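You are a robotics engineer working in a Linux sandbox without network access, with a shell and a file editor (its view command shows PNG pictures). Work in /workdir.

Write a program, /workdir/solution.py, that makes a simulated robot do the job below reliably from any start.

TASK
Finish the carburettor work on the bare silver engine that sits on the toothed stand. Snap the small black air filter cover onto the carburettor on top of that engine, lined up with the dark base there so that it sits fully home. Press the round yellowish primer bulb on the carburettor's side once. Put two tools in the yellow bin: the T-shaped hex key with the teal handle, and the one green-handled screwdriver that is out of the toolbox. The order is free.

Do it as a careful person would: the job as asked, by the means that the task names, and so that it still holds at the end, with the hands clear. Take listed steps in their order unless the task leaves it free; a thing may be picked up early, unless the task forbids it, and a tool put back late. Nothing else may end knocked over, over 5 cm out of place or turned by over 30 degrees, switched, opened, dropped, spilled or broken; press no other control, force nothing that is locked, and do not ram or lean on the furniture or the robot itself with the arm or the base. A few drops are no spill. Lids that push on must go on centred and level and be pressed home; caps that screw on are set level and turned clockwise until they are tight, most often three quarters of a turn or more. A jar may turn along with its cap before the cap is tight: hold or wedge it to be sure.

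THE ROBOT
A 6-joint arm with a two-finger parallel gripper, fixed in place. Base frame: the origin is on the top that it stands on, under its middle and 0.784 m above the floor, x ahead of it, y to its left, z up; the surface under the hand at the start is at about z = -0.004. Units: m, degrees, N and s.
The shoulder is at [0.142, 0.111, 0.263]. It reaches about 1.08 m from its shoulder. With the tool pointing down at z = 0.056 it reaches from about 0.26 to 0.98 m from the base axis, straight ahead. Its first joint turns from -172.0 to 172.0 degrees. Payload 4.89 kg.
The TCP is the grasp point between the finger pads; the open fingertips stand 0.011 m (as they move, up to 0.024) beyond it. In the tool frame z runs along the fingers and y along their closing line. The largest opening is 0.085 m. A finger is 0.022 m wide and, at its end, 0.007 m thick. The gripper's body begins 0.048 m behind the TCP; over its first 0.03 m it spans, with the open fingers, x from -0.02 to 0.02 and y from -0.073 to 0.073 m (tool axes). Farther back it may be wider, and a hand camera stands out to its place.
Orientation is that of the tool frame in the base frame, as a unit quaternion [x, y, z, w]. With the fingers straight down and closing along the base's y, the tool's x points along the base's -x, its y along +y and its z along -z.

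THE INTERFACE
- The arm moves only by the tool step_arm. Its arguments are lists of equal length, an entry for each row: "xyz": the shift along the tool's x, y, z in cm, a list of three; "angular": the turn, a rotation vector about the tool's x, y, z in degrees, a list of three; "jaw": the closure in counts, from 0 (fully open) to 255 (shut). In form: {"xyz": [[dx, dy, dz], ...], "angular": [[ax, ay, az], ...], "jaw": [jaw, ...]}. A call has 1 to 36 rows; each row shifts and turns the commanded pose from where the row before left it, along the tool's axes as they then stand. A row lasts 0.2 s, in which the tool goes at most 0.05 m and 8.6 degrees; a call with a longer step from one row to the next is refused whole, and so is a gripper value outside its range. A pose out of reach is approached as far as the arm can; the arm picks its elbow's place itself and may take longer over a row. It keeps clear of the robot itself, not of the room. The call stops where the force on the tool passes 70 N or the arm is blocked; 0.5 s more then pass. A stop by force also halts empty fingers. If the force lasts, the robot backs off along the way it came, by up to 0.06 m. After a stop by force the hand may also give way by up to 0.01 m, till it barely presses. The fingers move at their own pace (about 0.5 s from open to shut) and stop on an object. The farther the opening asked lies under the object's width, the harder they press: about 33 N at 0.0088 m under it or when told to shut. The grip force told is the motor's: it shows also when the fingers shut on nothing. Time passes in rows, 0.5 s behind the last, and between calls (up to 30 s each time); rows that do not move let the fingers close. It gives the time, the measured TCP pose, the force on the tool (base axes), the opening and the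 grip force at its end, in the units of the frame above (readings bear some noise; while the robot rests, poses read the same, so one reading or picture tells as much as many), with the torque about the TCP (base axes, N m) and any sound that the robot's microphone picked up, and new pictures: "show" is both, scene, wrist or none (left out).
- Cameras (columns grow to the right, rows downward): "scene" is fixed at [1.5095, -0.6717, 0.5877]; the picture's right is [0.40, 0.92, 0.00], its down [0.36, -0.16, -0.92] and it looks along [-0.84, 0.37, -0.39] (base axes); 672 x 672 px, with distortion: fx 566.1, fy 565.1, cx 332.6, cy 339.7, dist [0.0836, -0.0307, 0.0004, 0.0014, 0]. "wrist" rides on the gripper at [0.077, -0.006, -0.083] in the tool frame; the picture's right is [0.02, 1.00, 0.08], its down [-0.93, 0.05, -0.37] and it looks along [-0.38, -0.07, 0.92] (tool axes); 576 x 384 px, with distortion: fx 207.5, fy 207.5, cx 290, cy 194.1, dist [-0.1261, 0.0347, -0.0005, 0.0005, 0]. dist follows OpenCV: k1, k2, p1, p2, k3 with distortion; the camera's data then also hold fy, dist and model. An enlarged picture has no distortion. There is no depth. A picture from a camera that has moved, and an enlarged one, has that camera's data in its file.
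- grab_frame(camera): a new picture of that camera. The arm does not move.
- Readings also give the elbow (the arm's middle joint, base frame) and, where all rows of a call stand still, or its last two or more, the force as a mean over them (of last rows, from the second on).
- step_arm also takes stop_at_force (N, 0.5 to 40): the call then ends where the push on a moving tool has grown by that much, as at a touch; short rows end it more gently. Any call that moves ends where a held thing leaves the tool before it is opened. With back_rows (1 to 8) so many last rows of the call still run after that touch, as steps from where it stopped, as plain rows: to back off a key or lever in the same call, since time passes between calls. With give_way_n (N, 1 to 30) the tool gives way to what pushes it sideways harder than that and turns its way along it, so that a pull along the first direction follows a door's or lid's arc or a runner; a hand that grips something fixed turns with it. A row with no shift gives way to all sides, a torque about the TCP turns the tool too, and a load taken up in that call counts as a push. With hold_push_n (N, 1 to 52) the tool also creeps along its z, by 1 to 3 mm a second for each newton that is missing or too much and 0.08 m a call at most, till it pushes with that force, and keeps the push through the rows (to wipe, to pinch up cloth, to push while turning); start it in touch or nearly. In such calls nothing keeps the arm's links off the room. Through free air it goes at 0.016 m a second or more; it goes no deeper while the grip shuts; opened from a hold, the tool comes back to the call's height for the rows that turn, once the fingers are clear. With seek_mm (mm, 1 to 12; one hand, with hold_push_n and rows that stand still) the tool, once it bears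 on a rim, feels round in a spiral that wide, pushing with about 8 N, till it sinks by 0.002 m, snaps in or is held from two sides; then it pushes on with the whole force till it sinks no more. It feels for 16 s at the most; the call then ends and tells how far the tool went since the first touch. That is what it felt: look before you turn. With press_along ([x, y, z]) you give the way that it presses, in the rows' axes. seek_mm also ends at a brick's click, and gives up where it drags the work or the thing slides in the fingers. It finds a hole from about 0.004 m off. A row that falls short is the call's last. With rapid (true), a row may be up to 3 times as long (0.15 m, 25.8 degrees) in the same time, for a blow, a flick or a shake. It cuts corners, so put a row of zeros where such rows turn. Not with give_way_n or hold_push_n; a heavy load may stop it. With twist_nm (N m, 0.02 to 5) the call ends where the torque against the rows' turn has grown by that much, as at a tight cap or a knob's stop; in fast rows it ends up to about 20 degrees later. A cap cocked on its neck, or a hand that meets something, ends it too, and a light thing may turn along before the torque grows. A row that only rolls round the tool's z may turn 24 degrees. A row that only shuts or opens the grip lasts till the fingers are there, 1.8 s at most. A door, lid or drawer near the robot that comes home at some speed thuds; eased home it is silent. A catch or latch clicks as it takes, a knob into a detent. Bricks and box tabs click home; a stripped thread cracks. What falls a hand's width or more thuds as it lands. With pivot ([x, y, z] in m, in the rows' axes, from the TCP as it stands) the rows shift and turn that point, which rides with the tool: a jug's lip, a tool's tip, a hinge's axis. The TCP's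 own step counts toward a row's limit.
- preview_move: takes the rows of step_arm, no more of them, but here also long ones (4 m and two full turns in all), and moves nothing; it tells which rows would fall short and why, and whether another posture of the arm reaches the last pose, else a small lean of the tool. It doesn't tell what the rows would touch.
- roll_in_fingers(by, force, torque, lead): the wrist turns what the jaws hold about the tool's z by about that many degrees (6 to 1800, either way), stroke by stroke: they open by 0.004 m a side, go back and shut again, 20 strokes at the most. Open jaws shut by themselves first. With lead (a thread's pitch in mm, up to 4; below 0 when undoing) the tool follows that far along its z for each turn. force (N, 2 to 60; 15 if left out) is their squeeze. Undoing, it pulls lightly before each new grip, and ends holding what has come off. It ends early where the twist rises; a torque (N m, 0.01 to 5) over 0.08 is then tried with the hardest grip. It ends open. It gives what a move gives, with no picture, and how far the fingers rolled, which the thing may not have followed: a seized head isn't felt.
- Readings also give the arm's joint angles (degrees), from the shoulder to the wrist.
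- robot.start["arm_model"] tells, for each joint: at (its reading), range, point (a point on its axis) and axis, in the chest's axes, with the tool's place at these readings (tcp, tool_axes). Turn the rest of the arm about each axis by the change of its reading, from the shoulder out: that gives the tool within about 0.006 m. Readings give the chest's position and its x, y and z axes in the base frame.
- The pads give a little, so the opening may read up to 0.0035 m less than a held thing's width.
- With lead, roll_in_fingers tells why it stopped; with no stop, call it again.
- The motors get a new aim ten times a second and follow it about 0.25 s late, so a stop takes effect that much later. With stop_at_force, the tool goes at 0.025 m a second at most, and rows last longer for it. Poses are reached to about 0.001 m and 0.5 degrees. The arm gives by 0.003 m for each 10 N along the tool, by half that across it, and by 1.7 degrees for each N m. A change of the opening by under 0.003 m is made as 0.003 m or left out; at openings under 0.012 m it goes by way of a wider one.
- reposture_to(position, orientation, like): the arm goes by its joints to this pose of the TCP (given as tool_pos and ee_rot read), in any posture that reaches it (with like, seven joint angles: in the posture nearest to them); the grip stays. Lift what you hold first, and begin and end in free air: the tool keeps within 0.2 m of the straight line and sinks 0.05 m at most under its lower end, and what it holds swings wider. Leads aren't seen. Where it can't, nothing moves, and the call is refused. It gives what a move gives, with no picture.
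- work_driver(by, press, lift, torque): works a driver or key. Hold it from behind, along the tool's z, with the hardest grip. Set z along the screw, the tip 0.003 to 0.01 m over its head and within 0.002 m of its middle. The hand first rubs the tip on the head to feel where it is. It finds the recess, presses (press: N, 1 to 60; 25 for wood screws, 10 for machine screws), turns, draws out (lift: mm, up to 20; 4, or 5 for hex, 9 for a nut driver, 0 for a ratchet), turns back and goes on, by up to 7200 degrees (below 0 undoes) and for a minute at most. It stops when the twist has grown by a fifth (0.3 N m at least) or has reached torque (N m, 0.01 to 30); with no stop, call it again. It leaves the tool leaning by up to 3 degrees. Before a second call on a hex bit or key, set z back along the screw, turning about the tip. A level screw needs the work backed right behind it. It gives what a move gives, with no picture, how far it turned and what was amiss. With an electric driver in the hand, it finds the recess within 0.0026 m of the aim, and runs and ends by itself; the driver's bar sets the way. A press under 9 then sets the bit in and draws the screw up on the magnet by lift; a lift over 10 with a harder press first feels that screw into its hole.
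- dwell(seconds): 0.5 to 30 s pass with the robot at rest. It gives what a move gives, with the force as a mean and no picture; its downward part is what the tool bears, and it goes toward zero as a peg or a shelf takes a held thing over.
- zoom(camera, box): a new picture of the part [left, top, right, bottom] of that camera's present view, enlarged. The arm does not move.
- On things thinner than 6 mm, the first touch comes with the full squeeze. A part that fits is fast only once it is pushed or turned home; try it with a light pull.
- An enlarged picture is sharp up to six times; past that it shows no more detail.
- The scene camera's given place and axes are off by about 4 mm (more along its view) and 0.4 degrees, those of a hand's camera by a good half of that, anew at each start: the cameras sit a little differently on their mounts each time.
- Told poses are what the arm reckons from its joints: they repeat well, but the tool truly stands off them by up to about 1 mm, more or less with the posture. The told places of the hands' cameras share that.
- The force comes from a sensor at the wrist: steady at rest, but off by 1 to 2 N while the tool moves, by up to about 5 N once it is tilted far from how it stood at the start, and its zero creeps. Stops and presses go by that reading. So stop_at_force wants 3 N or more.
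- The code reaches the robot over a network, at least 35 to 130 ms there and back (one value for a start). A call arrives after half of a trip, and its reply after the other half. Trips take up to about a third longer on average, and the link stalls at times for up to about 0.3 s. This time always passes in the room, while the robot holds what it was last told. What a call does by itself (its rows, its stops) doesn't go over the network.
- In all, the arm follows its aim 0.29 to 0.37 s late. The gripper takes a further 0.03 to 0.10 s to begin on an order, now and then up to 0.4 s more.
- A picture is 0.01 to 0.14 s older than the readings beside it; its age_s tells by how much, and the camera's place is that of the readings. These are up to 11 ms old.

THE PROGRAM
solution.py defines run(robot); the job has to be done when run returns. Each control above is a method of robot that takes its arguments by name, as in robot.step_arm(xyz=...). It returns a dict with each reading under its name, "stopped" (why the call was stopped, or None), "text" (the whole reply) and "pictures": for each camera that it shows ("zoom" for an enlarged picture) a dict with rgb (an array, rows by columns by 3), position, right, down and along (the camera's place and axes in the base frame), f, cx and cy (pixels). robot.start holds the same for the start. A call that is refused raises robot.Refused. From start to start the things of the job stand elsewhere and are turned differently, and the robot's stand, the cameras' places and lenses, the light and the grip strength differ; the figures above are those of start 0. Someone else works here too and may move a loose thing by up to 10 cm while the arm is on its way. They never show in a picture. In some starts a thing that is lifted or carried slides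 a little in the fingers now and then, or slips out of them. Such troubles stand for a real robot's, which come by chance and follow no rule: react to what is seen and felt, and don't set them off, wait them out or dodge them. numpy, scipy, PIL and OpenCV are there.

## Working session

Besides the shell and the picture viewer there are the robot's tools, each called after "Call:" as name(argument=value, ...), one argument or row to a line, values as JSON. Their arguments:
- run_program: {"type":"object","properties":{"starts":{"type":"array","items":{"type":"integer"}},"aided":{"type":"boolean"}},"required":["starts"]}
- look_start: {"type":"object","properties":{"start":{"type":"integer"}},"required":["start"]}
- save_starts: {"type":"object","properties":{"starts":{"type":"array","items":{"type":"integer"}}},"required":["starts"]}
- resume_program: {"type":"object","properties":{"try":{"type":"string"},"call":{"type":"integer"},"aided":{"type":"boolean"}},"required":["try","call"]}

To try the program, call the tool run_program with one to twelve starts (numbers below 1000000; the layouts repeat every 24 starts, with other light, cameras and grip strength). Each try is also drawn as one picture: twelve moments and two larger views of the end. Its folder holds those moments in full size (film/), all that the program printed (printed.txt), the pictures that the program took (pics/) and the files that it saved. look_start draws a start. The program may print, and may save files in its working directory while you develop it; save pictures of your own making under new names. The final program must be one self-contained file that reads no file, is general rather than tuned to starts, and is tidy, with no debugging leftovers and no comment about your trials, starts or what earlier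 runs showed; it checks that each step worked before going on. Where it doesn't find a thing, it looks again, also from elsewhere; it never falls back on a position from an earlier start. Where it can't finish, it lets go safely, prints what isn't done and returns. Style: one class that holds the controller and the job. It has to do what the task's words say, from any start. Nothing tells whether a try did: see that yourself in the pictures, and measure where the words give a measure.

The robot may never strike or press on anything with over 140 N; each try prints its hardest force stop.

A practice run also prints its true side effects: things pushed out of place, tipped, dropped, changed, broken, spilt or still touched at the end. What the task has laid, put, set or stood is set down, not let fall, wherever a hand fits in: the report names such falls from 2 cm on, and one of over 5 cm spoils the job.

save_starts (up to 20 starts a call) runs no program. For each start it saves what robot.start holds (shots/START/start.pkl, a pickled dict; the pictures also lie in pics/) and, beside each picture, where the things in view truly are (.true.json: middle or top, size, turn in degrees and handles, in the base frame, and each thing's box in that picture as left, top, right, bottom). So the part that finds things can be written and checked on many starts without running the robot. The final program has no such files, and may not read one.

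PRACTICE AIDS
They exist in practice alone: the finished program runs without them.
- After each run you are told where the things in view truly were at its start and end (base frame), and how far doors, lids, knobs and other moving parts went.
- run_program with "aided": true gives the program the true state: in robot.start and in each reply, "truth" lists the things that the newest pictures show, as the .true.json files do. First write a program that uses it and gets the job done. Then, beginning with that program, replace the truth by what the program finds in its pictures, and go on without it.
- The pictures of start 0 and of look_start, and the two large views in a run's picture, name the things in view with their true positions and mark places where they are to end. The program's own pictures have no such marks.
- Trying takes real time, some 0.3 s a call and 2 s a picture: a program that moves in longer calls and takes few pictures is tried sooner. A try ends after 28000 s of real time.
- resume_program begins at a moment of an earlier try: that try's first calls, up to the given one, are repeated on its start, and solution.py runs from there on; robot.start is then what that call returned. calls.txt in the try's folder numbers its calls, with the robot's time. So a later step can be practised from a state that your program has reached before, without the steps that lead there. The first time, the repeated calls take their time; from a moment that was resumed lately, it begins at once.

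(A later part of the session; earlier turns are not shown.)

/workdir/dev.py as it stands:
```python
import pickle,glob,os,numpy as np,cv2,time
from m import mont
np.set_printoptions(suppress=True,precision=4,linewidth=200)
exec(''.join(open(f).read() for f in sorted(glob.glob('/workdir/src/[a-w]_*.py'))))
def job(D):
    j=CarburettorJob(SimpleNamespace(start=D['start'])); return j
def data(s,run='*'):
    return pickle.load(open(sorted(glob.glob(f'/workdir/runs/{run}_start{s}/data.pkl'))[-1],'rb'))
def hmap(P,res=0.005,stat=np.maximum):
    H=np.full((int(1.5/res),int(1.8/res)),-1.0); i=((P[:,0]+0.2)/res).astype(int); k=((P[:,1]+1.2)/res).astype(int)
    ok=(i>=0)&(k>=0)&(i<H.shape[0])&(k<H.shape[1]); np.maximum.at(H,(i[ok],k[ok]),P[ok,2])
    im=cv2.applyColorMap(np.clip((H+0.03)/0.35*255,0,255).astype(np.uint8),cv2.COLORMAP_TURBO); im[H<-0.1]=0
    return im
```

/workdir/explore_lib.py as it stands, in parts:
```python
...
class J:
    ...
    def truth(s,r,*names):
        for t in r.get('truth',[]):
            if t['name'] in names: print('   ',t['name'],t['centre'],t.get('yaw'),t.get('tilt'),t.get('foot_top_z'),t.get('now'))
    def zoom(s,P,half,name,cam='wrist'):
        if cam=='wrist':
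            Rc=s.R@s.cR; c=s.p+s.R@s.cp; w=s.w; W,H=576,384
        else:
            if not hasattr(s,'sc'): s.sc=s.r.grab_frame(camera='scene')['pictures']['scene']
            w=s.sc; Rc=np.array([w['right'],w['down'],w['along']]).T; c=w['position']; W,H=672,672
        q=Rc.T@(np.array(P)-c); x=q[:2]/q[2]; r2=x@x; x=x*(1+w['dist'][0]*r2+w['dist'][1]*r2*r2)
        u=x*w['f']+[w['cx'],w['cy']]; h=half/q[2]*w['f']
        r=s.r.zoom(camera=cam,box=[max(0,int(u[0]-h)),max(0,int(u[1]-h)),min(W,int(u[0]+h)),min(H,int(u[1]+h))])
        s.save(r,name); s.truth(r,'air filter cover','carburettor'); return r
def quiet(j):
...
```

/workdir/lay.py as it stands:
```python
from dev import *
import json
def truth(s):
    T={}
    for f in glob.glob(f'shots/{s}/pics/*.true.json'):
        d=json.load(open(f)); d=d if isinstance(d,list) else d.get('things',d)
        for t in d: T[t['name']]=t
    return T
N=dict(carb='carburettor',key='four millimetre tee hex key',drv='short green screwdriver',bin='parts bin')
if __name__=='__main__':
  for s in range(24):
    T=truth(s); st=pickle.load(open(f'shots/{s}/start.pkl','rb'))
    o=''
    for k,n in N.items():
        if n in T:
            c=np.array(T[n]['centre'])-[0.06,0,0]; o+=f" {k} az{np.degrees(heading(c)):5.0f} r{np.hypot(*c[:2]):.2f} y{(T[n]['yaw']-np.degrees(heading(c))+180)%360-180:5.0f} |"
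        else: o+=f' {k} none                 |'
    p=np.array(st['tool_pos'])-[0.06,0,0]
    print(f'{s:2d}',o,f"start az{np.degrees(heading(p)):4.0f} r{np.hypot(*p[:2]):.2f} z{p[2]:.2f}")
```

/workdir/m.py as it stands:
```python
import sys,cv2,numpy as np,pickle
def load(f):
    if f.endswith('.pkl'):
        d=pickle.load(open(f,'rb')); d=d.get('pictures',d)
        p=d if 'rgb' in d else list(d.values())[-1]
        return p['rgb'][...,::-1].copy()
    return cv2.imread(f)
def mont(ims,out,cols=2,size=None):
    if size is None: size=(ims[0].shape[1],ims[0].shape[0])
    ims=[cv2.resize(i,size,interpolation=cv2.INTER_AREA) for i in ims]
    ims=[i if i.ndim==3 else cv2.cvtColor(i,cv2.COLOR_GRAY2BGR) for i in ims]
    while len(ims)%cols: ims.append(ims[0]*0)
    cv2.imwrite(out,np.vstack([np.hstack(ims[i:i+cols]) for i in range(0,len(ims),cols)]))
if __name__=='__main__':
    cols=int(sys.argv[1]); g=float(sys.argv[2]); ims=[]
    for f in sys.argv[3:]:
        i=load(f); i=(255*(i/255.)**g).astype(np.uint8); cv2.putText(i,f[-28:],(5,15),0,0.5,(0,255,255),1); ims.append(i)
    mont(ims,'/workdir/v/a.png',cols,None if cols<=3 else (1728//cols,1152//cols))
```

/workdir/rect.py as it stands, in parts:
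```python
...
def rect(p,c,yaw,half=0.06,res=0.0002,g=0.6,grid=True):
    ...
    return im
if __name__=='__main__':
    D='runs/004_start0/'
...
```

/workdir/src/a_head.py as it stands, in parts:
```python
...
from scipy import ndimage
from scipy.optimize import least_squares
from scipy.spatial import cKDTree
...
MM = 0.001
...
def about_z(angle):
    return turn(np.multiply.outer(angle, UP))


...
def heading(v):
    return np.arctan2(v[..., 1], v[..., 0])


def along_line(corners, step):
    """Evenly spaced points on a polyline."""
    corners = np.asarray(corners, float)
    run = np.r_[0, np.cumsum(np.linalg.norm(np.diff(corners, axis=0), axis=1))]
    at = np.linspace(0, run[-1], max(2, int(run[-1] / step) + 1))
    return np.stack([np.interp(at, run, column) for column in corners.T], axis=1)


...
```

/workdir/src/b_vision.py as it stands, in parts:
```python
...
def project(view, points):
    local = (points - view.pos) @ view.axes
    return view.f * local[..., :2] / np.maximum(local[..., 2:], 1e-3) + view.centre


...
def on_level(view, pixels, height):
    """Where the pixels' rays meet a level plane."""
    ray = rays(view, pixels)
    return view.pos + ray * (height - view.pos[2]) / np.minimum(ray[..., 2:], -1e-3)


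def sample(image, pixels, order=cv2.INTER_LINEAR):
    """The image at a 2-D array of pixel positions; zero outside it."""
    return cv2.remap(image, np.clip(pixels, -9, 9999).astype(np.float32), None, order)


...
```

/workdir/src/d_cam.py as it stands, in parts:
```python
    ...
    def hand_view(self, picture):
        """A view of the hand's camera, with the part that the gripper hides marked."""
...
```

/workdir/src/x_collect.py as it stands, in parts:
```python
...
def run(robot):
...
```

View /workdir/v/a.png

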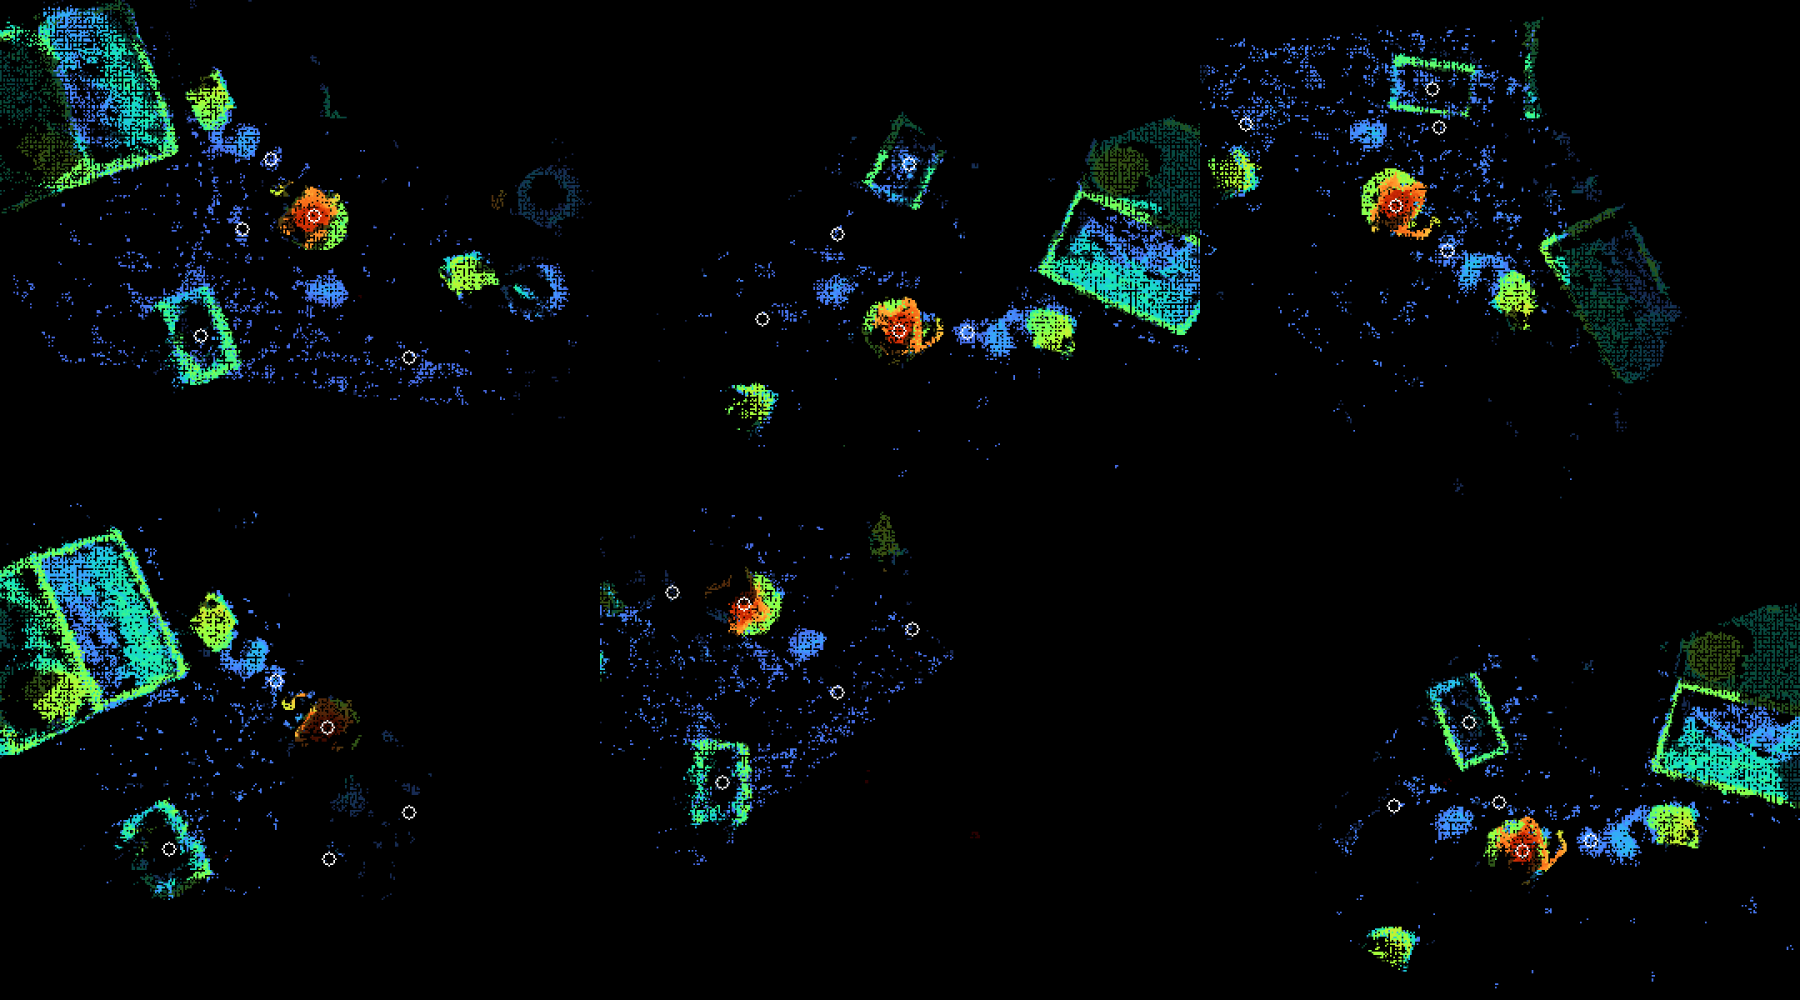

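```bash
cd /workdir && cat > t.py <<'E'
from dev import *
from rect import rect
ims=[]
for s in (0,1,2,3,5,8,10,13,16,18,20,21,22,23):
    D=data(s)
    for k in (1,-1):
        p=D['plate'][k]; c=p['truth']['carburettor']
        B=np.array(c['centre'])+about_z(np.radians(c['yaw']))@[-0.0045,-0.0044,0.019]
        im=rect(p,B,c['yaw'],0.055,0.0004,0.7,False); cv2.putText(im,f'{s}',(5,15),0,0.5,(0,255,255),1); ims.append(im)
    print(s,len(D['plate']),c['size'],c['foot_top_z'],D['truth'].get('air filter cover',{}).get('size'))
mont(ims,'v/a.png',7)
E
python t.py
```

```text
0 4 [0.069, 0.089, 0.037] [0.247, 0.284] [0.064, 0.082, 0.027]
1 4 [0.069, 0.089, 0.037] [0.242, 0.279] [0.064, 0.082, 0.027]
2 4 [0.069, 0.089, 0.037] [0.251, 0.288] [0.064, 0.082, 0.027]
3 4 [0.069, 0.089, 0.037] [0.242, 0.279] [0.064, 0.082, 0.027]
5 4 [0.069, 0.089, 0.037] [0.242, 0.279] [0.064, 0.082, 0.027]
8 4 [0.069, 0.089, 0.037] [0.242, 0.279] [0.064, 0.082, 0.027]
10 4 [0.069, 0.089, 0.037] [0.249, 0.286] [0.064, 0.082, 0.027]
13 4 [0.069, 0.089, 0.037] [0.246, 0.283] [0.064, 0.082, 0.027]
16 4 [0.069, 0.089, 0.037] [0.245, 0.282] [0.064, 0.082, 0.027]
18 4 [0.069, 0.089, 0.037] [0.243, 0.28] [0.064, 0.082, 0.027]
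20 4 [0.069, 0.089, 0.037] [0.251, 0.288] [0.064, 0.082, 0.027]
21 4 [0.069, 0.089, 0.037] [0.251, 0.288] [0.064, 0.082, 0.027]
22 4 [0.069, 0.089, 0.037] [0.249, 0.286] [0.064, 0.082, 0.027]
23 4 [0.069, 0.089, 0.037] [0.249, 0.286] [0.064, 0.082, 0.027]
```

View /workdir/v/a.png

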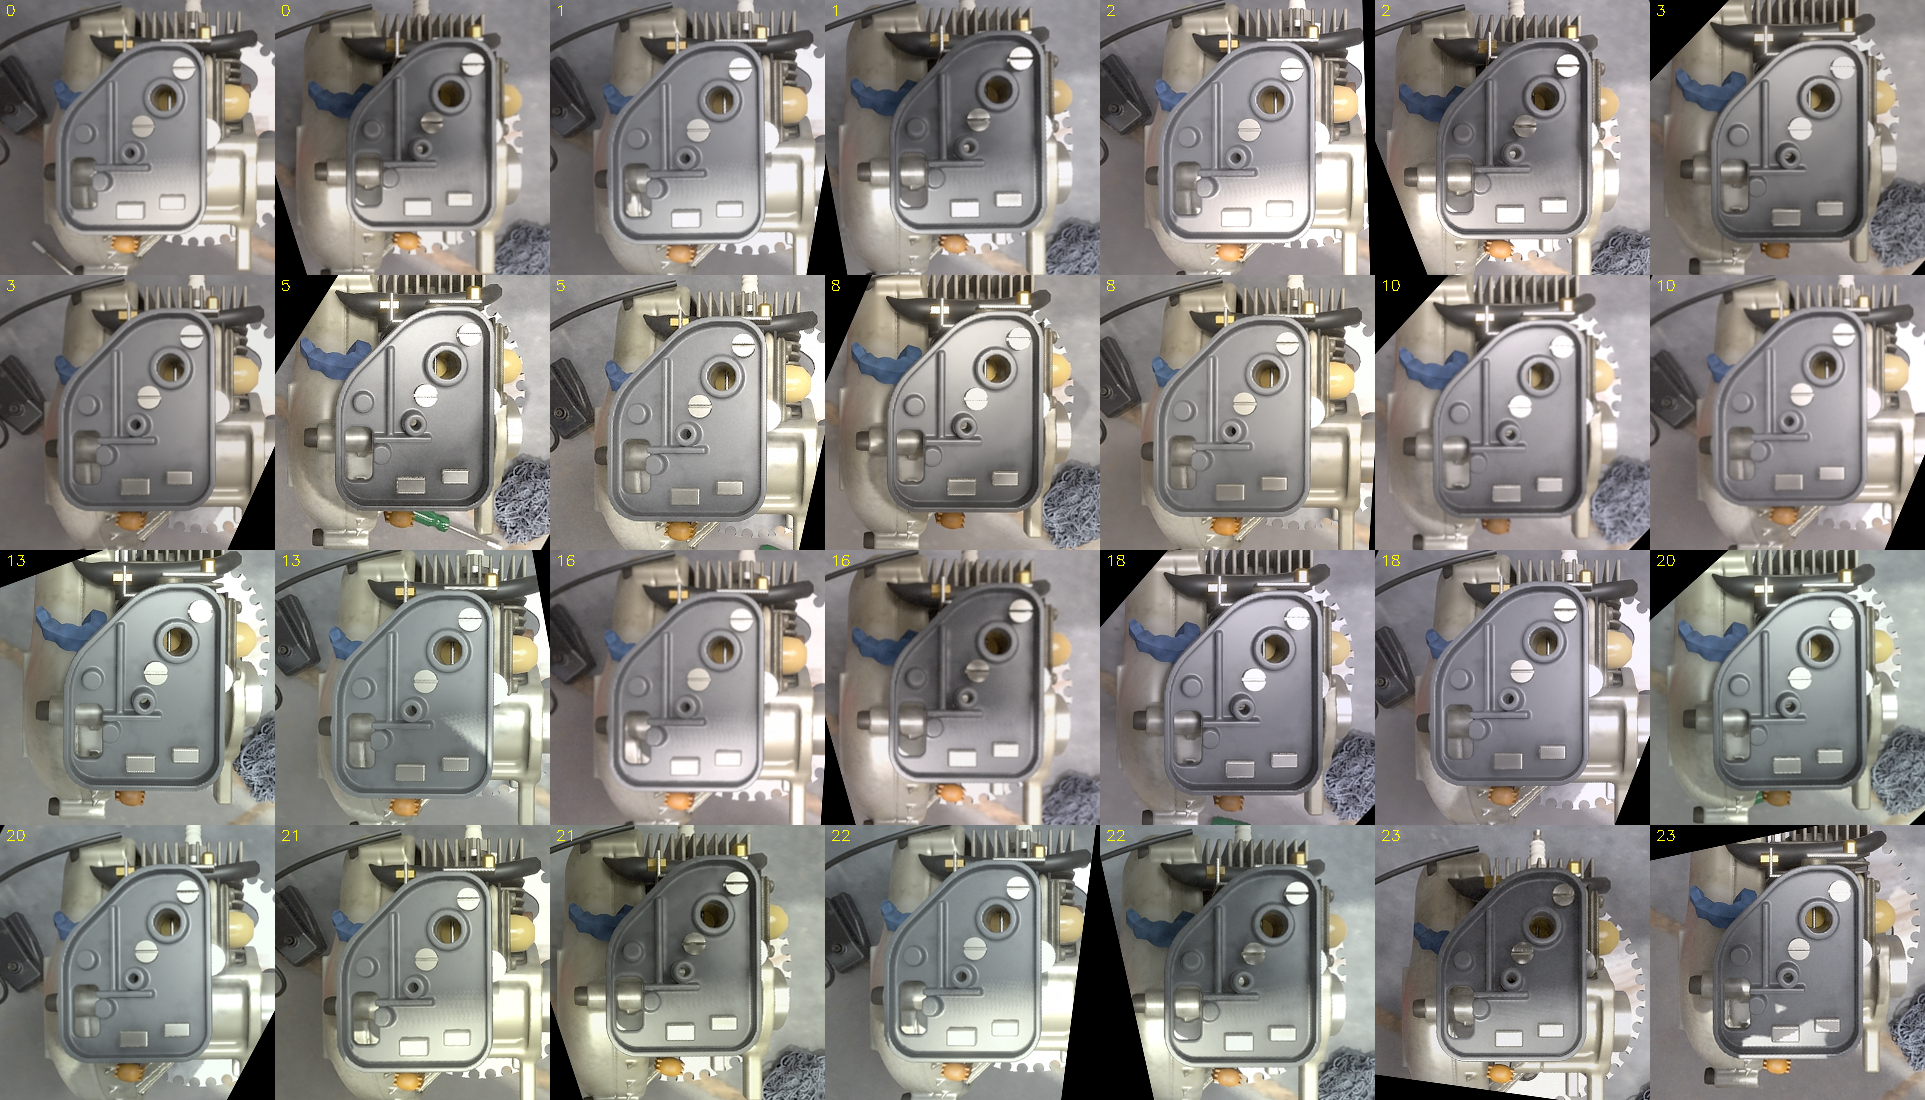

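```bash
cd /workdir && cat > t.py <<'E'
from dev import *
from rect import rect
ims=[]
for s,k in ((5,2),(13,3)):
    D=data(s)
    p=D['plate'][k]; c=p['truth']['carburettor']
    B=np.array(c['centre'])+about_z(np.radians(c['yaw']))@[-0.0045,-0.0044,0.019]
    print(about_z(np.radians(c['yaw'])).T@(p['position']-B))
    im=rect(p,B,c['yaw'],0.045,0.0001,0.8,True); ims.append(im)
mont(ims,'v/a.png',2)
E
python t.py
```

```text
[-0.0118 -0.0277  0.1464]
[0.0284 0.0045 0.1463]
```

View /workdir/v/a.png

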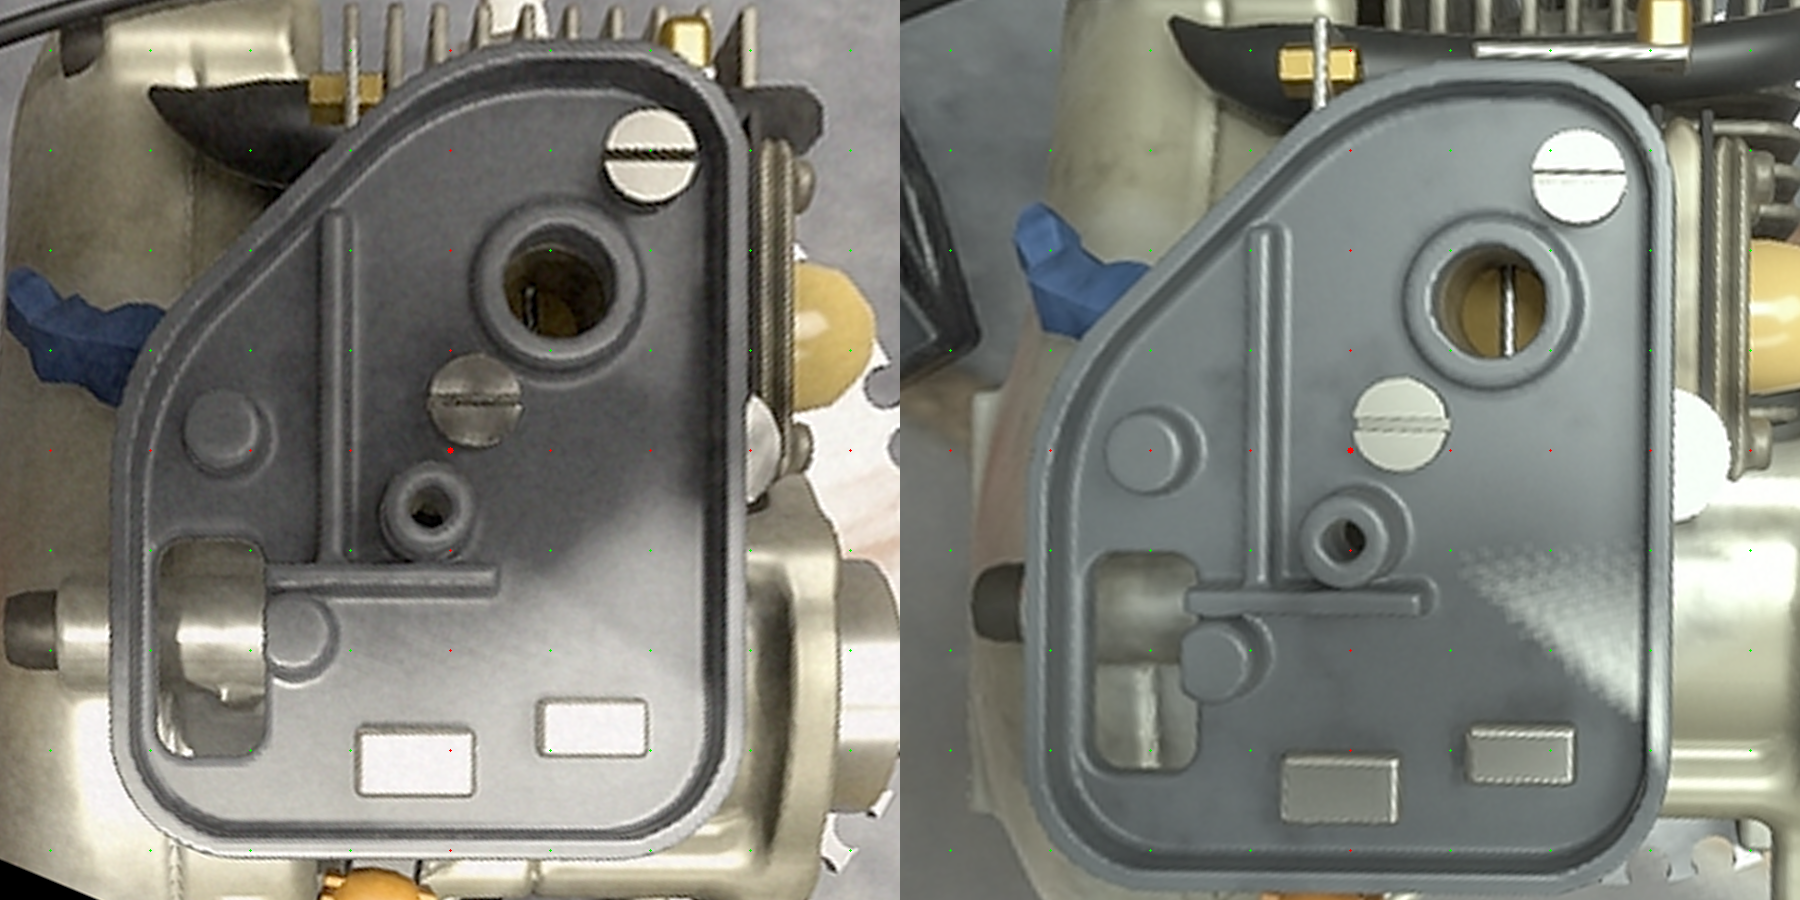

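```bash
cd /workdir && cat > t.py <<'E'
from lay import *
R={}
for s in range(24):
    T=truth(s)
    try: T.update(data(s)['truth'])
    except Exception: pass
    c=T['carburettor']; Rc=about_z(np.radians(c['yaw']))
    for n in ('left carburettor screw','right carburettor screw','primer bulb','air filter cover','sprocket engine stand'):
        if n in T: R.setdefault(n,[]).append((np.array(T[n]['centre'])-c['centre'])@Rc*1000)
    R.setdefault('top',[]).append([(c['foot_top_z'][1]-c['centre'][2])*1000,(c['foot_top_z'][1]-T['parts bin']['foot_top_z'][0])*1000])
    R.setdefault('key',[]).append(T[N['key']]['size']);R.setdefault('drv',[]).append(T[N['drv']]['size']);R.setdefault('bin',[]).append(T[N['bin']]['size'])
for n,v in R.items(): print(n,len(v),np.mean(v,0),np.std(v,0),np.min(v,0),np.max(v,0))
E
python t.py
```

```text
left carburettor screw 18 [ 0.2088  0.3132 -3.2778] [0.4043 0.3732 0.4479] [-0.5446  0.     -4.    ] [ 0.848   0.9976 -3.    ]
right carburettor screw 18 [17.094  24.5202 -3.3333] [0.346  0.4604 0.4714] [16.6531 23.5975 -4.    ] [18.0196 25.2842 -3.    ]
primer bulb 24 [40.5465 12.4328 -3.375 ] [0.4028 0.6071 0.4841] [39.5379 11.3018 -4.    ] [41.0973 13.4548 -3.    ]
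air filter cover 14 [-206.2731   37.7965 -256.    ] [3.9801 7.4926 0.    ] [-213.4326   25.3158 -256.    ] [-199.0644   47.987  -256.    ]
sprocket engine stand 18 [   9.8986    1.0743 -199.3889] [0.3759 0.4071 0.4875] [   9.1767    0.529  -200.    ] [  10.7511    1.9549 -199.    ]
top 24 [ 18.625 288.   ] [0.4841 0.    ] [ 18. 288.] [ 19. 288.]
key 24 [0.15  0.078 0.018] [0. 0. 0.] [0.15  0.078 0.018] [0.15  0.078 0.018]
drv 24 [0.132 0.019 0.016] [0. 0. 0.] [0.132 0.019 0.016] [0.132 0.019 0.016]
bin 24 [0.1492 0.2387 0.1252] [0.0072 0.0096 0.0067] [0.139 0.222 0.115] [0.162 0.254 0.135]
```

```bash
cd /workdir && sed -i 's/from scipy.optimize import least_squares/from scipy.optimize import least_squares, minimize/' src/a_head.py && cat >> src/a_head.py <<'E'
E
cat > src/b_z_edges.py <<'E'
# ---------------------------------------------------------------- edge models

def loop(discs, z):
    """The closed outline round some discs (x, y, radius) at a height."""
    discs = np.array(discs, float)
    ways = about_z(np.linspace(0, 2 * np.pi, 97))[:, :2, 0]
    outer = discs[np.argmax(ways @ discs[:, :2].T + discs[:, 2], axis=1)]
    return np.c_[outer[:, :2] + outer[:, 2:] * ways, np.full(len(ways), z)]


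def frame(left, right, near, far, radius, z):
    """A rectangle with rounded corners."""
    return loop([(x, y, radius) for x in (left + radius, right - radius) for y in (near + radius, far - radius)], z)


def edges(lines, step=2.0):
    """Polylines in millimetres as short pieces (start, end) in metres."""
    runs = [along_line(line, step) * MM for line in lines]
    return np.concatenate([np.stack([run[:-1], run[1:]], 1) for run in runs])


def placed(model, pose):
    """Model points set at x, y, z and yaw."""
    cos, sin = np.cos(pose[3]), np.sin(pose[3])
    return model @ np.array([[cos, sin, 0], [-sin, cos, 0], [0, 0, 1]]) + pose[:3]


def edge_field(rgb, grain):
    """Edges as vectors at twice their angle, evened out over strong and weak contrast."""
    tone = cv2.GaussianBlur(np.log(rgb + np.float32(20)), (0, 0), grain)
    slope = (cv2.Sobel(tone, -1, 0, 1) - 1j * cv2.Sobel(tone, -1, 1, 0)) * grain / 8
    doubled = (slope * slope).mean(-1)
    power = abs(doubled)
    doubled /= np.sqrt((power + 1e-9) * (cv2.GaussianBlur(power, (0, 0), 4 * grain) + 0.012 ** 2))
    return np.dstack([doubled.real, doubled.imag]).astype(np.float32)


def edge_support(view, field, pieces):
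    """For each piece, how well the picture shows an edge along it."""
    ends = project(view, pieces)
    angle = 2 * heading(ends[:, 1] - ends[:, 0])
    seen = sample(field, ends.mean(1)[None])[0]
    return seen[:, 0] * np.cos(angle) + seen[:, 1] * np.sin(angle)


def climb(merit, start, steps):
    """The nearby values with the greatest merit, and that merit."""
    simplex = np.vstack([np.zeros(len(start)), np.eye(len(start))])
    best = minimize(lambda v: -merit(start + v * steps), simplex[0], method="Nelder-Mead",
                    options=dict(initial_simplex=simplex, xatol=0.03, fatol=1e-3, adaptive=True))
    return start + best.x * steps, -best.fun


def fit_edges(views, shape, start, steps, blurs):
    """Fit shape(values, view) to the edges in the views, from coarse to fine (blurs in metres)."""
    for blur in blurs:
        ranges = [np.linalg.norm(shape(start, view).mean((0, 1)) - view.pos) for view in views]
        fields = [edge_field(view.rgb, max(0.7, blur * view.f / far)) * view.open[..., None]
                  for view, far in zip(views, ranges)]

        def support(values):
            return np.mean([edge_support(view, field, shape(values, view)).mean() for view, field in zip(views, fields)])

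        start, merit = climb(support, start, np.array(steps) * blur)
    return start, merit


def search_edges(views, model, around, reach, cell):
    """The best pose of a flat edge model on the level of a point, within reach of it."""
    size = int(np.linalg.norm(model[..., :2], axis=-1).max() / cell) + 2
    half = int(reach / cell) + size
    grid = around + cell * np.dstack([*np.mgrid[-half:half + 1, -half:half + 1][::-1], np.zeros([2 * half + 1] * 2)])
    field = 0
    for view in views:
        pixels = project(view, grid)
        soft = cv2.GaussianBlur(view.rgb, (0, 0), 0.4 * cell * view.f / np.linalg.norm(around - view.pos))
        free = cv2.erode(sample(view.open, pixels, cv2.INTER_NEAREST), np.ones((7, 7)))
        field = field + edge_field(sample(soft, pixels), 0.9) * free[..., None]
    field = cv2.GaussianBlur(field / len(views), (0, 0), 0.7)
    best = (-np.inf, None)
    for yaw in np.radians(np.arange(0, 360, 4)):
        ends = placed(model, np.array([0, 0, 0, yaw]))
        column, row = np.round(ends.mean(1)[:, :2] / cell + size).astype(int).T
        angle = 2 * heading(ends[:, 1] - ends[:, 0])
        stencil = np.zeros((2 * size + 1, 2 * size + 1, 2), np.float32)
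        np.add.at(stencil, (row, column), np.c_[np.cos(angle), np.sin(angle)] / len(model))
        _, merit, _, spot = cv2.minMaxLoc(cv2.matchTemplate(field, stencil, cv2.TM_CCORR))
        if merit > best[0]:
            best = (merit, np.r_[grid[spot[1] + size, spot[0] + size], yaw])
    return best[::-1]


E
cat > pl.py <<'E'
from dev import *
from rect import rect
# curves: (kind, params) mm
def fl(x,y,d=9):
    c=np.array([-11.8,-27.7]); p=c+(np.array([(x-450)/10,(450-y)/10])-c)*(146+d)/146
    return (p-[-2.25,0.1])*0.98
def rim(p,inset=0):
    return loop([(-19.6,-28.6,11.4+p[0]-inset),(19.6,-28.6,11.4+p[0]-inset),(p[1],p[2],p[3]-inset),(p[4],p[5],p[6]-inset),(p[7],p[8],p[9]-inset)],0)
C=dict(
 rim=(lambda p:[rim(p),rim(p,p[10])],[0,18,27,13,10,20,20,-11,0.2,20,2]),
 s1=(lambda p:[loop([p[:3]],p[3])],[*fl(475,400,0),4.6,0]),
 s2=(lambda p:[loop([p[:3]],p[3])],[*fl(651,157,0),4.6,0]),
 hole=(lambda p:[loop([p[:3]],p[3])],[*fl(558,282,5),5.6,-5]),
 ring=(lambda p:[loop([p[:3]],p[3])],[*fl(558,282,5),7.8,-5]),
 boss=(lambda p:[loop([p[:3]],p[3])],[*fl(428,508,0),3.8,0]),
 w1=(lambda p:[frame(*p[:4],0.7,p[4])],[fl(358,0)[0],fl(475,0)[0],fl(0,796)[1],fl(0,728)[1],-9]),
 w2=(lambda p:[frame(*p[:4],0.7,p[4])],[fl(540,0)[0],fl(647,0)[0],fl(0,755)[1],fl(0,700)[1],-9]),
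 w3=(lambda p:[frame(*p[:4],3,p[4])],[fl(158,0)[0],fl(268,0)[0],fl(0,758)[1],fl(0,538)[1],-9]),
)
def build(C): return edges([l for f,p in C.values() for l in f(p)])
S=(0,1,2,3,5,8,10,13,16,18,20,21,22,23)
def true_plate(c): return np.r_[np.array(c['centre'])+about_z(np.radians(c['yaw']))@[-0.0045,-0.0044,0.0186],np.radians(c['yaw'])]
if __name__=='__main__':
    M=build(C); print(len(M)); out=[]
    for s in S:
        D=data(s); j=job(D)
        for p in D['plate']:
            B=true_plate(p['truth']['carburettor']); v=j.hand_view(p); t=time.time()
            a,m0=search_edges([v],M,B[:3]+[0.01,-0.01,0.004],0.04,0.001)
            b,m=fit_edges([v],lambda x,_:placed(M,x),a,[1,1,3,25],[0.001,0.0006,0.0003])
            e=b-B; print(s,np.round(e[:3]*1000,1),round((np.degrees(e[3])+180)%360-180,1),round(m0,2),round(m,2),round(time.time()-t,2))
            out.append((s,v,b,B))
    pickle.dump(out,open('pl.pkl','wb'))
E
python pl.py
```

```text
386
0 [ 4.1 -2.4 -4.4] 0.2 0.65 0.89 0.29
0 [-2.4 -2.9 -4.4] 0.5 0.42 0.92 0.29
0 [ 3.8 -1.8 -4.2] 0.3 0.52 0.92 0.28
0 [ 1.6  4.4 -4.3] -0.0 0.43 0.94 0.29
1 [2.4 1.7 2. ] 0.9 0.73 0.92 0.27
1 [ 1.6 -1.2  2.5] 0.9 0.62 0.96 0.28
1 [2.4 2.1 2. ] 0.7 0.7 0.95 0.28
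1 [-1.1  2.3  2.5] 0.5 0.65 0.96 0.28
2 [1.6 0.2 1.2] 0.0 0.73 0.89 0.26
2 [ 1.5 -0.8  1.9] -0.1 0.6 0.93 0.27
2 [1.2 0.3 1.6] -0.1 0.73 0.93 0.28
2 [0.4 0.  1.7] 0.1 0.64 1.0 0.29
3 [ 0.5 -1.6  1.2] 0.4 0.7 1.03 0.26
3 [-0.1  0.5  4.7] 1.5 0.75 0.72 0.29
3 [ 0.5 -1.5  2.3] 0.2 0.66 1.09 0.28
3 [1.1 0.2 2.2] 0.5 0.7 0.97 0.27
5 [-0.8  2.7  3.2] -0.2 0.67 1.02 0.26
5 [2.9 1.  4.5] 2.1 0.79 0.68 0.27
5 [-0.9  2.3  4.4] -0.1 0.64 1.06 0.27
5 [-2.5 -0.7  4.2] -0.1 0.73 0.97 0.27
8 [1.2 2.4 0.6] 0.0 0.62 1.02 0.25
8 [ 0.7 -0.8  1.3] -0.1 0.71 1.02 0.28
8 [1.2 2.1 1.6] -0.1 0.56 1.05 0.27
8 [-1.5  1.8  1.8] 0.0 0.69 0.95 0.27
10 [-2.5 -2.7 -1.9] 0.5 0.59 1.0 0.26
10 [-2.3  4.4  1. ] 3.2 0.62 0.72 0.28
10 [-2.3 -2.  -0.7] 0.3 0.51 1.04 0.27
10 [ 1.9 -1.9 -0.7] 0.4 0.56 0.94 0.26
13 [-1.5  1.8  4.5] -0.3 0.75 0.86 0.27
13 [ 1.8 -0.3  4.1] 1.8 0.79 0.78 0.27
13 [0.3 2.7 3.9] -0.3 0.76 0.89 0.27
13 [ 0.1 -1.9  2.7] 0.0 0.78 0.84 0.27
16 [2.5 1.1 0.2] -0.2 0.72 0.87 0.26
16 [ 1.  -1.3  0.6] -0.2 0.58 0.94 0.26
16 [2.1 1.4 0.3] -0.4 0.68 0.91 0.28
16 [-0.8  2.4  0.3] -0.8 0.6 0.96 0.26
18 [-0.1 -3.4  2. ] 0.3 0.75 0.98 0.26
18 [-1.8  1.4  2.1] -0.2 0.76 0.83 0.27
18 [-0.1 -2.5  3.3] 0.2 0.7 0.98 0.26
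18 [ 1.6 -0.4  3.7] 0.4 0.71 0.99 0.27
20 [ 2.3 -0.4 -3.5] 1.0 0.66 0.98 0.26
20 [-0.2  0.4  2.4] 1.1 0.62 0.75 0.26
20 [ 1.5 -0.4 -1.3] 1.3 0.6 0.94 0.28
20 [-2.   2.9 -6.2] -0.2 0.53 0.88 0.27
21 [0.9 3.8 0.3] 0.6 0.75 0.92 0.25
21 [ 3.2 -1.8  1.3] 0.5 0.59 0.94 0.26
21 [1.2 3.3 1. ] 0.5 0.72 0.94 0.26
21 [-3.3  0.3  1.4] 0.8 0.62 1.0 0.26
22 [ 0.5 -1.   2.1] -0.1 0.75 0.91 0.25
22 [-0.4  0.8  2.5] -0.0 0.62 0.96 0.27
22 [ 0.5 -0.7  2.4] 0.0 0.72 0.94 0.26
22 [2.1 0.5 2.3] -0.4 0.65 0.98 0.26
23 [ 0.5 -0.6 -4.5] 0.5 0.49 0.89 0.25
23 [-0.3 -0.5 -4.3] 0.1 0.43 1.04 0.26
23 [ 0.5 -0.4 -3.7] 0.5 0.43 0.93 0.27
23 [ 1.  -0.5 -9.3] -0.1 0.47 0.89 0.26
```

```bash
cd /workdir && cat > t.py <<'E'
from pl import *
out=pickle.load(open('pl.pkl','rb'))
F=[edge_field(v.rgb,max(0.7,0.0003*v.f/np.linalg.norm(v.pos-b[:3]))) for s,v,b,B in out]
C={k:(f,np.array(p,float)) for k,(f,p) in C.items()}
poses=[o[2] for o in out]
for it in range(3):
    M=build({k:c for k,c in C.items() if k not in('rim','ring','boss')})
    poses=[fit_edges([o[1]],lambda x,_:placed(M,x),b,[1,1,3,25],[0.001,0.0005,0.0003])[0] for o,b in zip(out,poses)]
    for k,(f,p) in C.items():
        if k=='rim' and it<2: continue
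        def m(p):
            E=edges(f(p),1.0); return np.mean([edge_support(o[1],fd,placed(E,b)).mean() for o,fd,b in zip(out,F,poses)])
        p,mm=climb(m,p,0.4); C[k]=(f,p)
        if it==2: print(k,p.round(2),round(mm,2))
pickle.dump(({k:c[1] for k,c in C.items()},poses),open('pl2.pkl','wb'))
for o,b in zip(out,poses):
    e=b-o[3]; print(o[0],np.round(e[:3]*1000,1),round((np.degrees(e[3])+180)%360-180,1),end=' | ')
acc=0
for o,b in zip(out,poses):
    g=np.dstack([*np.meshgrid(np.arange(-450,450)*1e-4,-np.arange(-450,450)*1e-4),np.zeros((900,900))])
    acc=acc+sample(o[1].rgb,project(o[1],placed(g,b))).astype(float)/len(out)
im=acc[...,::-1].astype(np.uint8).copy(); im2=im.copy()
for a in build(C)[:,0]: cv2.circle(im2,(int(round(450+a[0]*1e4)),int(round(450-a[1]*1e4))),2,(0,0,255),-1)
mont([im,im2],'v/a.png',2)
E
python t.py
```

```text
rim [-2.   18.12 26.49 13.28 10.51 18.67 20.89 -9.27  0.35 20.52  2.03] 0.84
s1 [ 4.99  5.54  4.53 -3.43] 1.44
s2 [22.03 29.11  4.51 -1.73] 1.37
hole [13.47 17.44  5.6  -4.46] 1.59
ring [13.46 17.44  7.87 -5.04] 1.18
boss [ 0.32 -5.44  4.07 -1.65] 0.98
w1 [ -6.39   4.8  -33.47 -27.31  -6.93] 1.33
w2 [ 11.95  22.01 -29.51 -24.4   -6.51] 1.41
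w3 [-27.44 -15.9  -29.97  -7.09  -9.73] 0.9
0 [ 4.  -2.6  1. ] 1.4 | 0 [-2.1 -3.4 -0.9] 0.3 | 0 [ 3.7 -2.2  0.6] 1.1 | 0 [ 2.   3.8 -2. ] 1.2 | 1 [2.3 1.3 7.4] 1.7 | 1 [ 1.9 -1.8  5.6] 0.5 | 1 [2.5 1.6 6.5] 1.5 | 1 [-0.6  1.8  4.9] 1.7 | 2 [ 1.6 -0.2  5.9] 1.2 | 2 [ 2.1 -1.2  6. ] 0.4 | 2 [ 1.2 -0.3  6.2] 0.9 | 2 [ 0.9 -0.5  3.9] 1.1 | 3 [ 0.4 -1.4  2.7] 0.7 | 3 [-1.7  0.1  6.2] 1.0 | 3 [ 0.1 -1.3  4.4] 0.6 | 3 [0.6 0.6 4.9] -0.0 | 5 [-0.8  2.9  4. ] 0.0 | 5 [1.5 0.5 7.9] 0.6 | 5 [-1.   2.4  4.9] 0.1 | 5 [-3.  -0.4  7.3] -0.4 | 8 [1.2 2.6 1.5] -0.1 | 8 [ 0.  -0.3  5. ] 0.5 | 8 [1.1 2.3 2.5] 0.0 | 8 [-2.1  2.1  5.2] -0.4 | 10 [-2.5 -2.4 -0.3] 0.8 | 10 [-1.7  3.1  3.1] 1.1 | 10 [-2.6 -1.6  1.1] 0.9 | 10 [ 1.7 -1.4  2.2] -0.0 | 13 [1.3 3.3 1.5] -0.1 | 13 [ 1.8  0.2 11. ] 0.3 | 13 [-0.9  2.1  5.8] -0.0 | 13 [-1.  -2.7 10.3] -0.5 | 16 [2.5 0.9 5.6] 0.8 | 16 [ 1.6 -1.7  5.1] -0.2 | 16 [2.1 0.9 5. ] 0.5 | 16 [-0.4  1.8  2.9] 0.7 | 18 [-0.  -3.5  2.6] 0.7 | 18 [-2.2  0.6  8.2] 1.2 | 18 [-0.3 -2.5  3.7] 0.6 | 18 [1.5 0.2 6.3] -0.2 | 20 [ 2.3 -0.5 -2.6] 1.4 | 20 [-1.7 -0.7  3.4] 1.6 | 20 [ 1.6 -0.  -0.8] 0.4 | 20 [-1.2  1.8  1.8] 0.4 | 21 [0.9 3.4 5.4] 1.4 | 21 [ 3.4 -2.4  4.7] 0.7 | 21 [1.2 2.7 5.6] 1.3 | 21 [-3.  -0.3  3.6] 1.4 | 22 [ 0.5 -1.3  7.2] 1.0 | 22 [0.2 0.2 6.9] 0.1 | 22 [ 0.5 -1.3  7.4] 0.9 | 22 [ 2.5 -0.2  4.8] 1.1 | 23 [ 1.  -0.3  0.9] 0.4 | 23 [ 0.2 -0.8 -2.7] 0.4 | 23 [ 1.  -0.6 -0.4] 0.2 | 23 [ 0.7 -0.3  0.7] 0.9 | 
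```

```bash
cd /workdir && cat > t.py <<'E'
from pl import *
out=pickle.load(open('pl.pkl','rb')); P,poses=pickle.load(open('pl2.pkl','rb'))
C={k:(f,P[k]) for k,(f,p) in C.items()}
ims=[]
for o,b in zip(out,poses):
    if o[0] not in (5,1) or np.linalg.norm(o[1].pos-b[:3])>0.2: continue
    g=np.dstack([*np.meshgrid(np.arange(-315,315)*1.1e-4,-np.arange(-390,390)*1.1e-4),np.zeros((780,630))])
    im=sample(o[1].rgb,project(o[1],placed(g,b)))[...,::-1].copy()
    print((o[1].pos-b[:3])@about_z(b[3]),o[1].f,o[1].centre,o[1].rgb.shape)
    for a in build(C)[:,0]:
        q=(on_level(o[1],project(o[1],placed(a,b)),b[2])-b[:3])@about_z(b[3])
        cv2.circle(im,(int(round(315+q[0]/1.1e-4)),int(round(390-q[1]/1.1e-4))),1,(0,0,255),-1)
    ims.append(im)
mont(ims,'v/a.png',3)
E
python t.py
```

```text
[ 0.0304 -0.0012  0.1432] 461.6 [262.9 269.3] (384, 576, 3)
[-0.0027  0.0307  0.1414] 461.6 [265.3 271.7] (384, 576, 3)
[-0.029  -0.0083  0.1435] 458.5 [259.7 274.5] (384, 576, 3)
[-0.0233  0.0148  0.1389] 440.2 [258.5 313.8] (384, 576, 3)
[-0.0094 -0.0269  0.1419] 440.8 [257.4 307.1] (384, 576, 3)
[ 0.0295 -0.0053  0.1396] 441.3 [264.4 307. ] (384, 576, 3)
```

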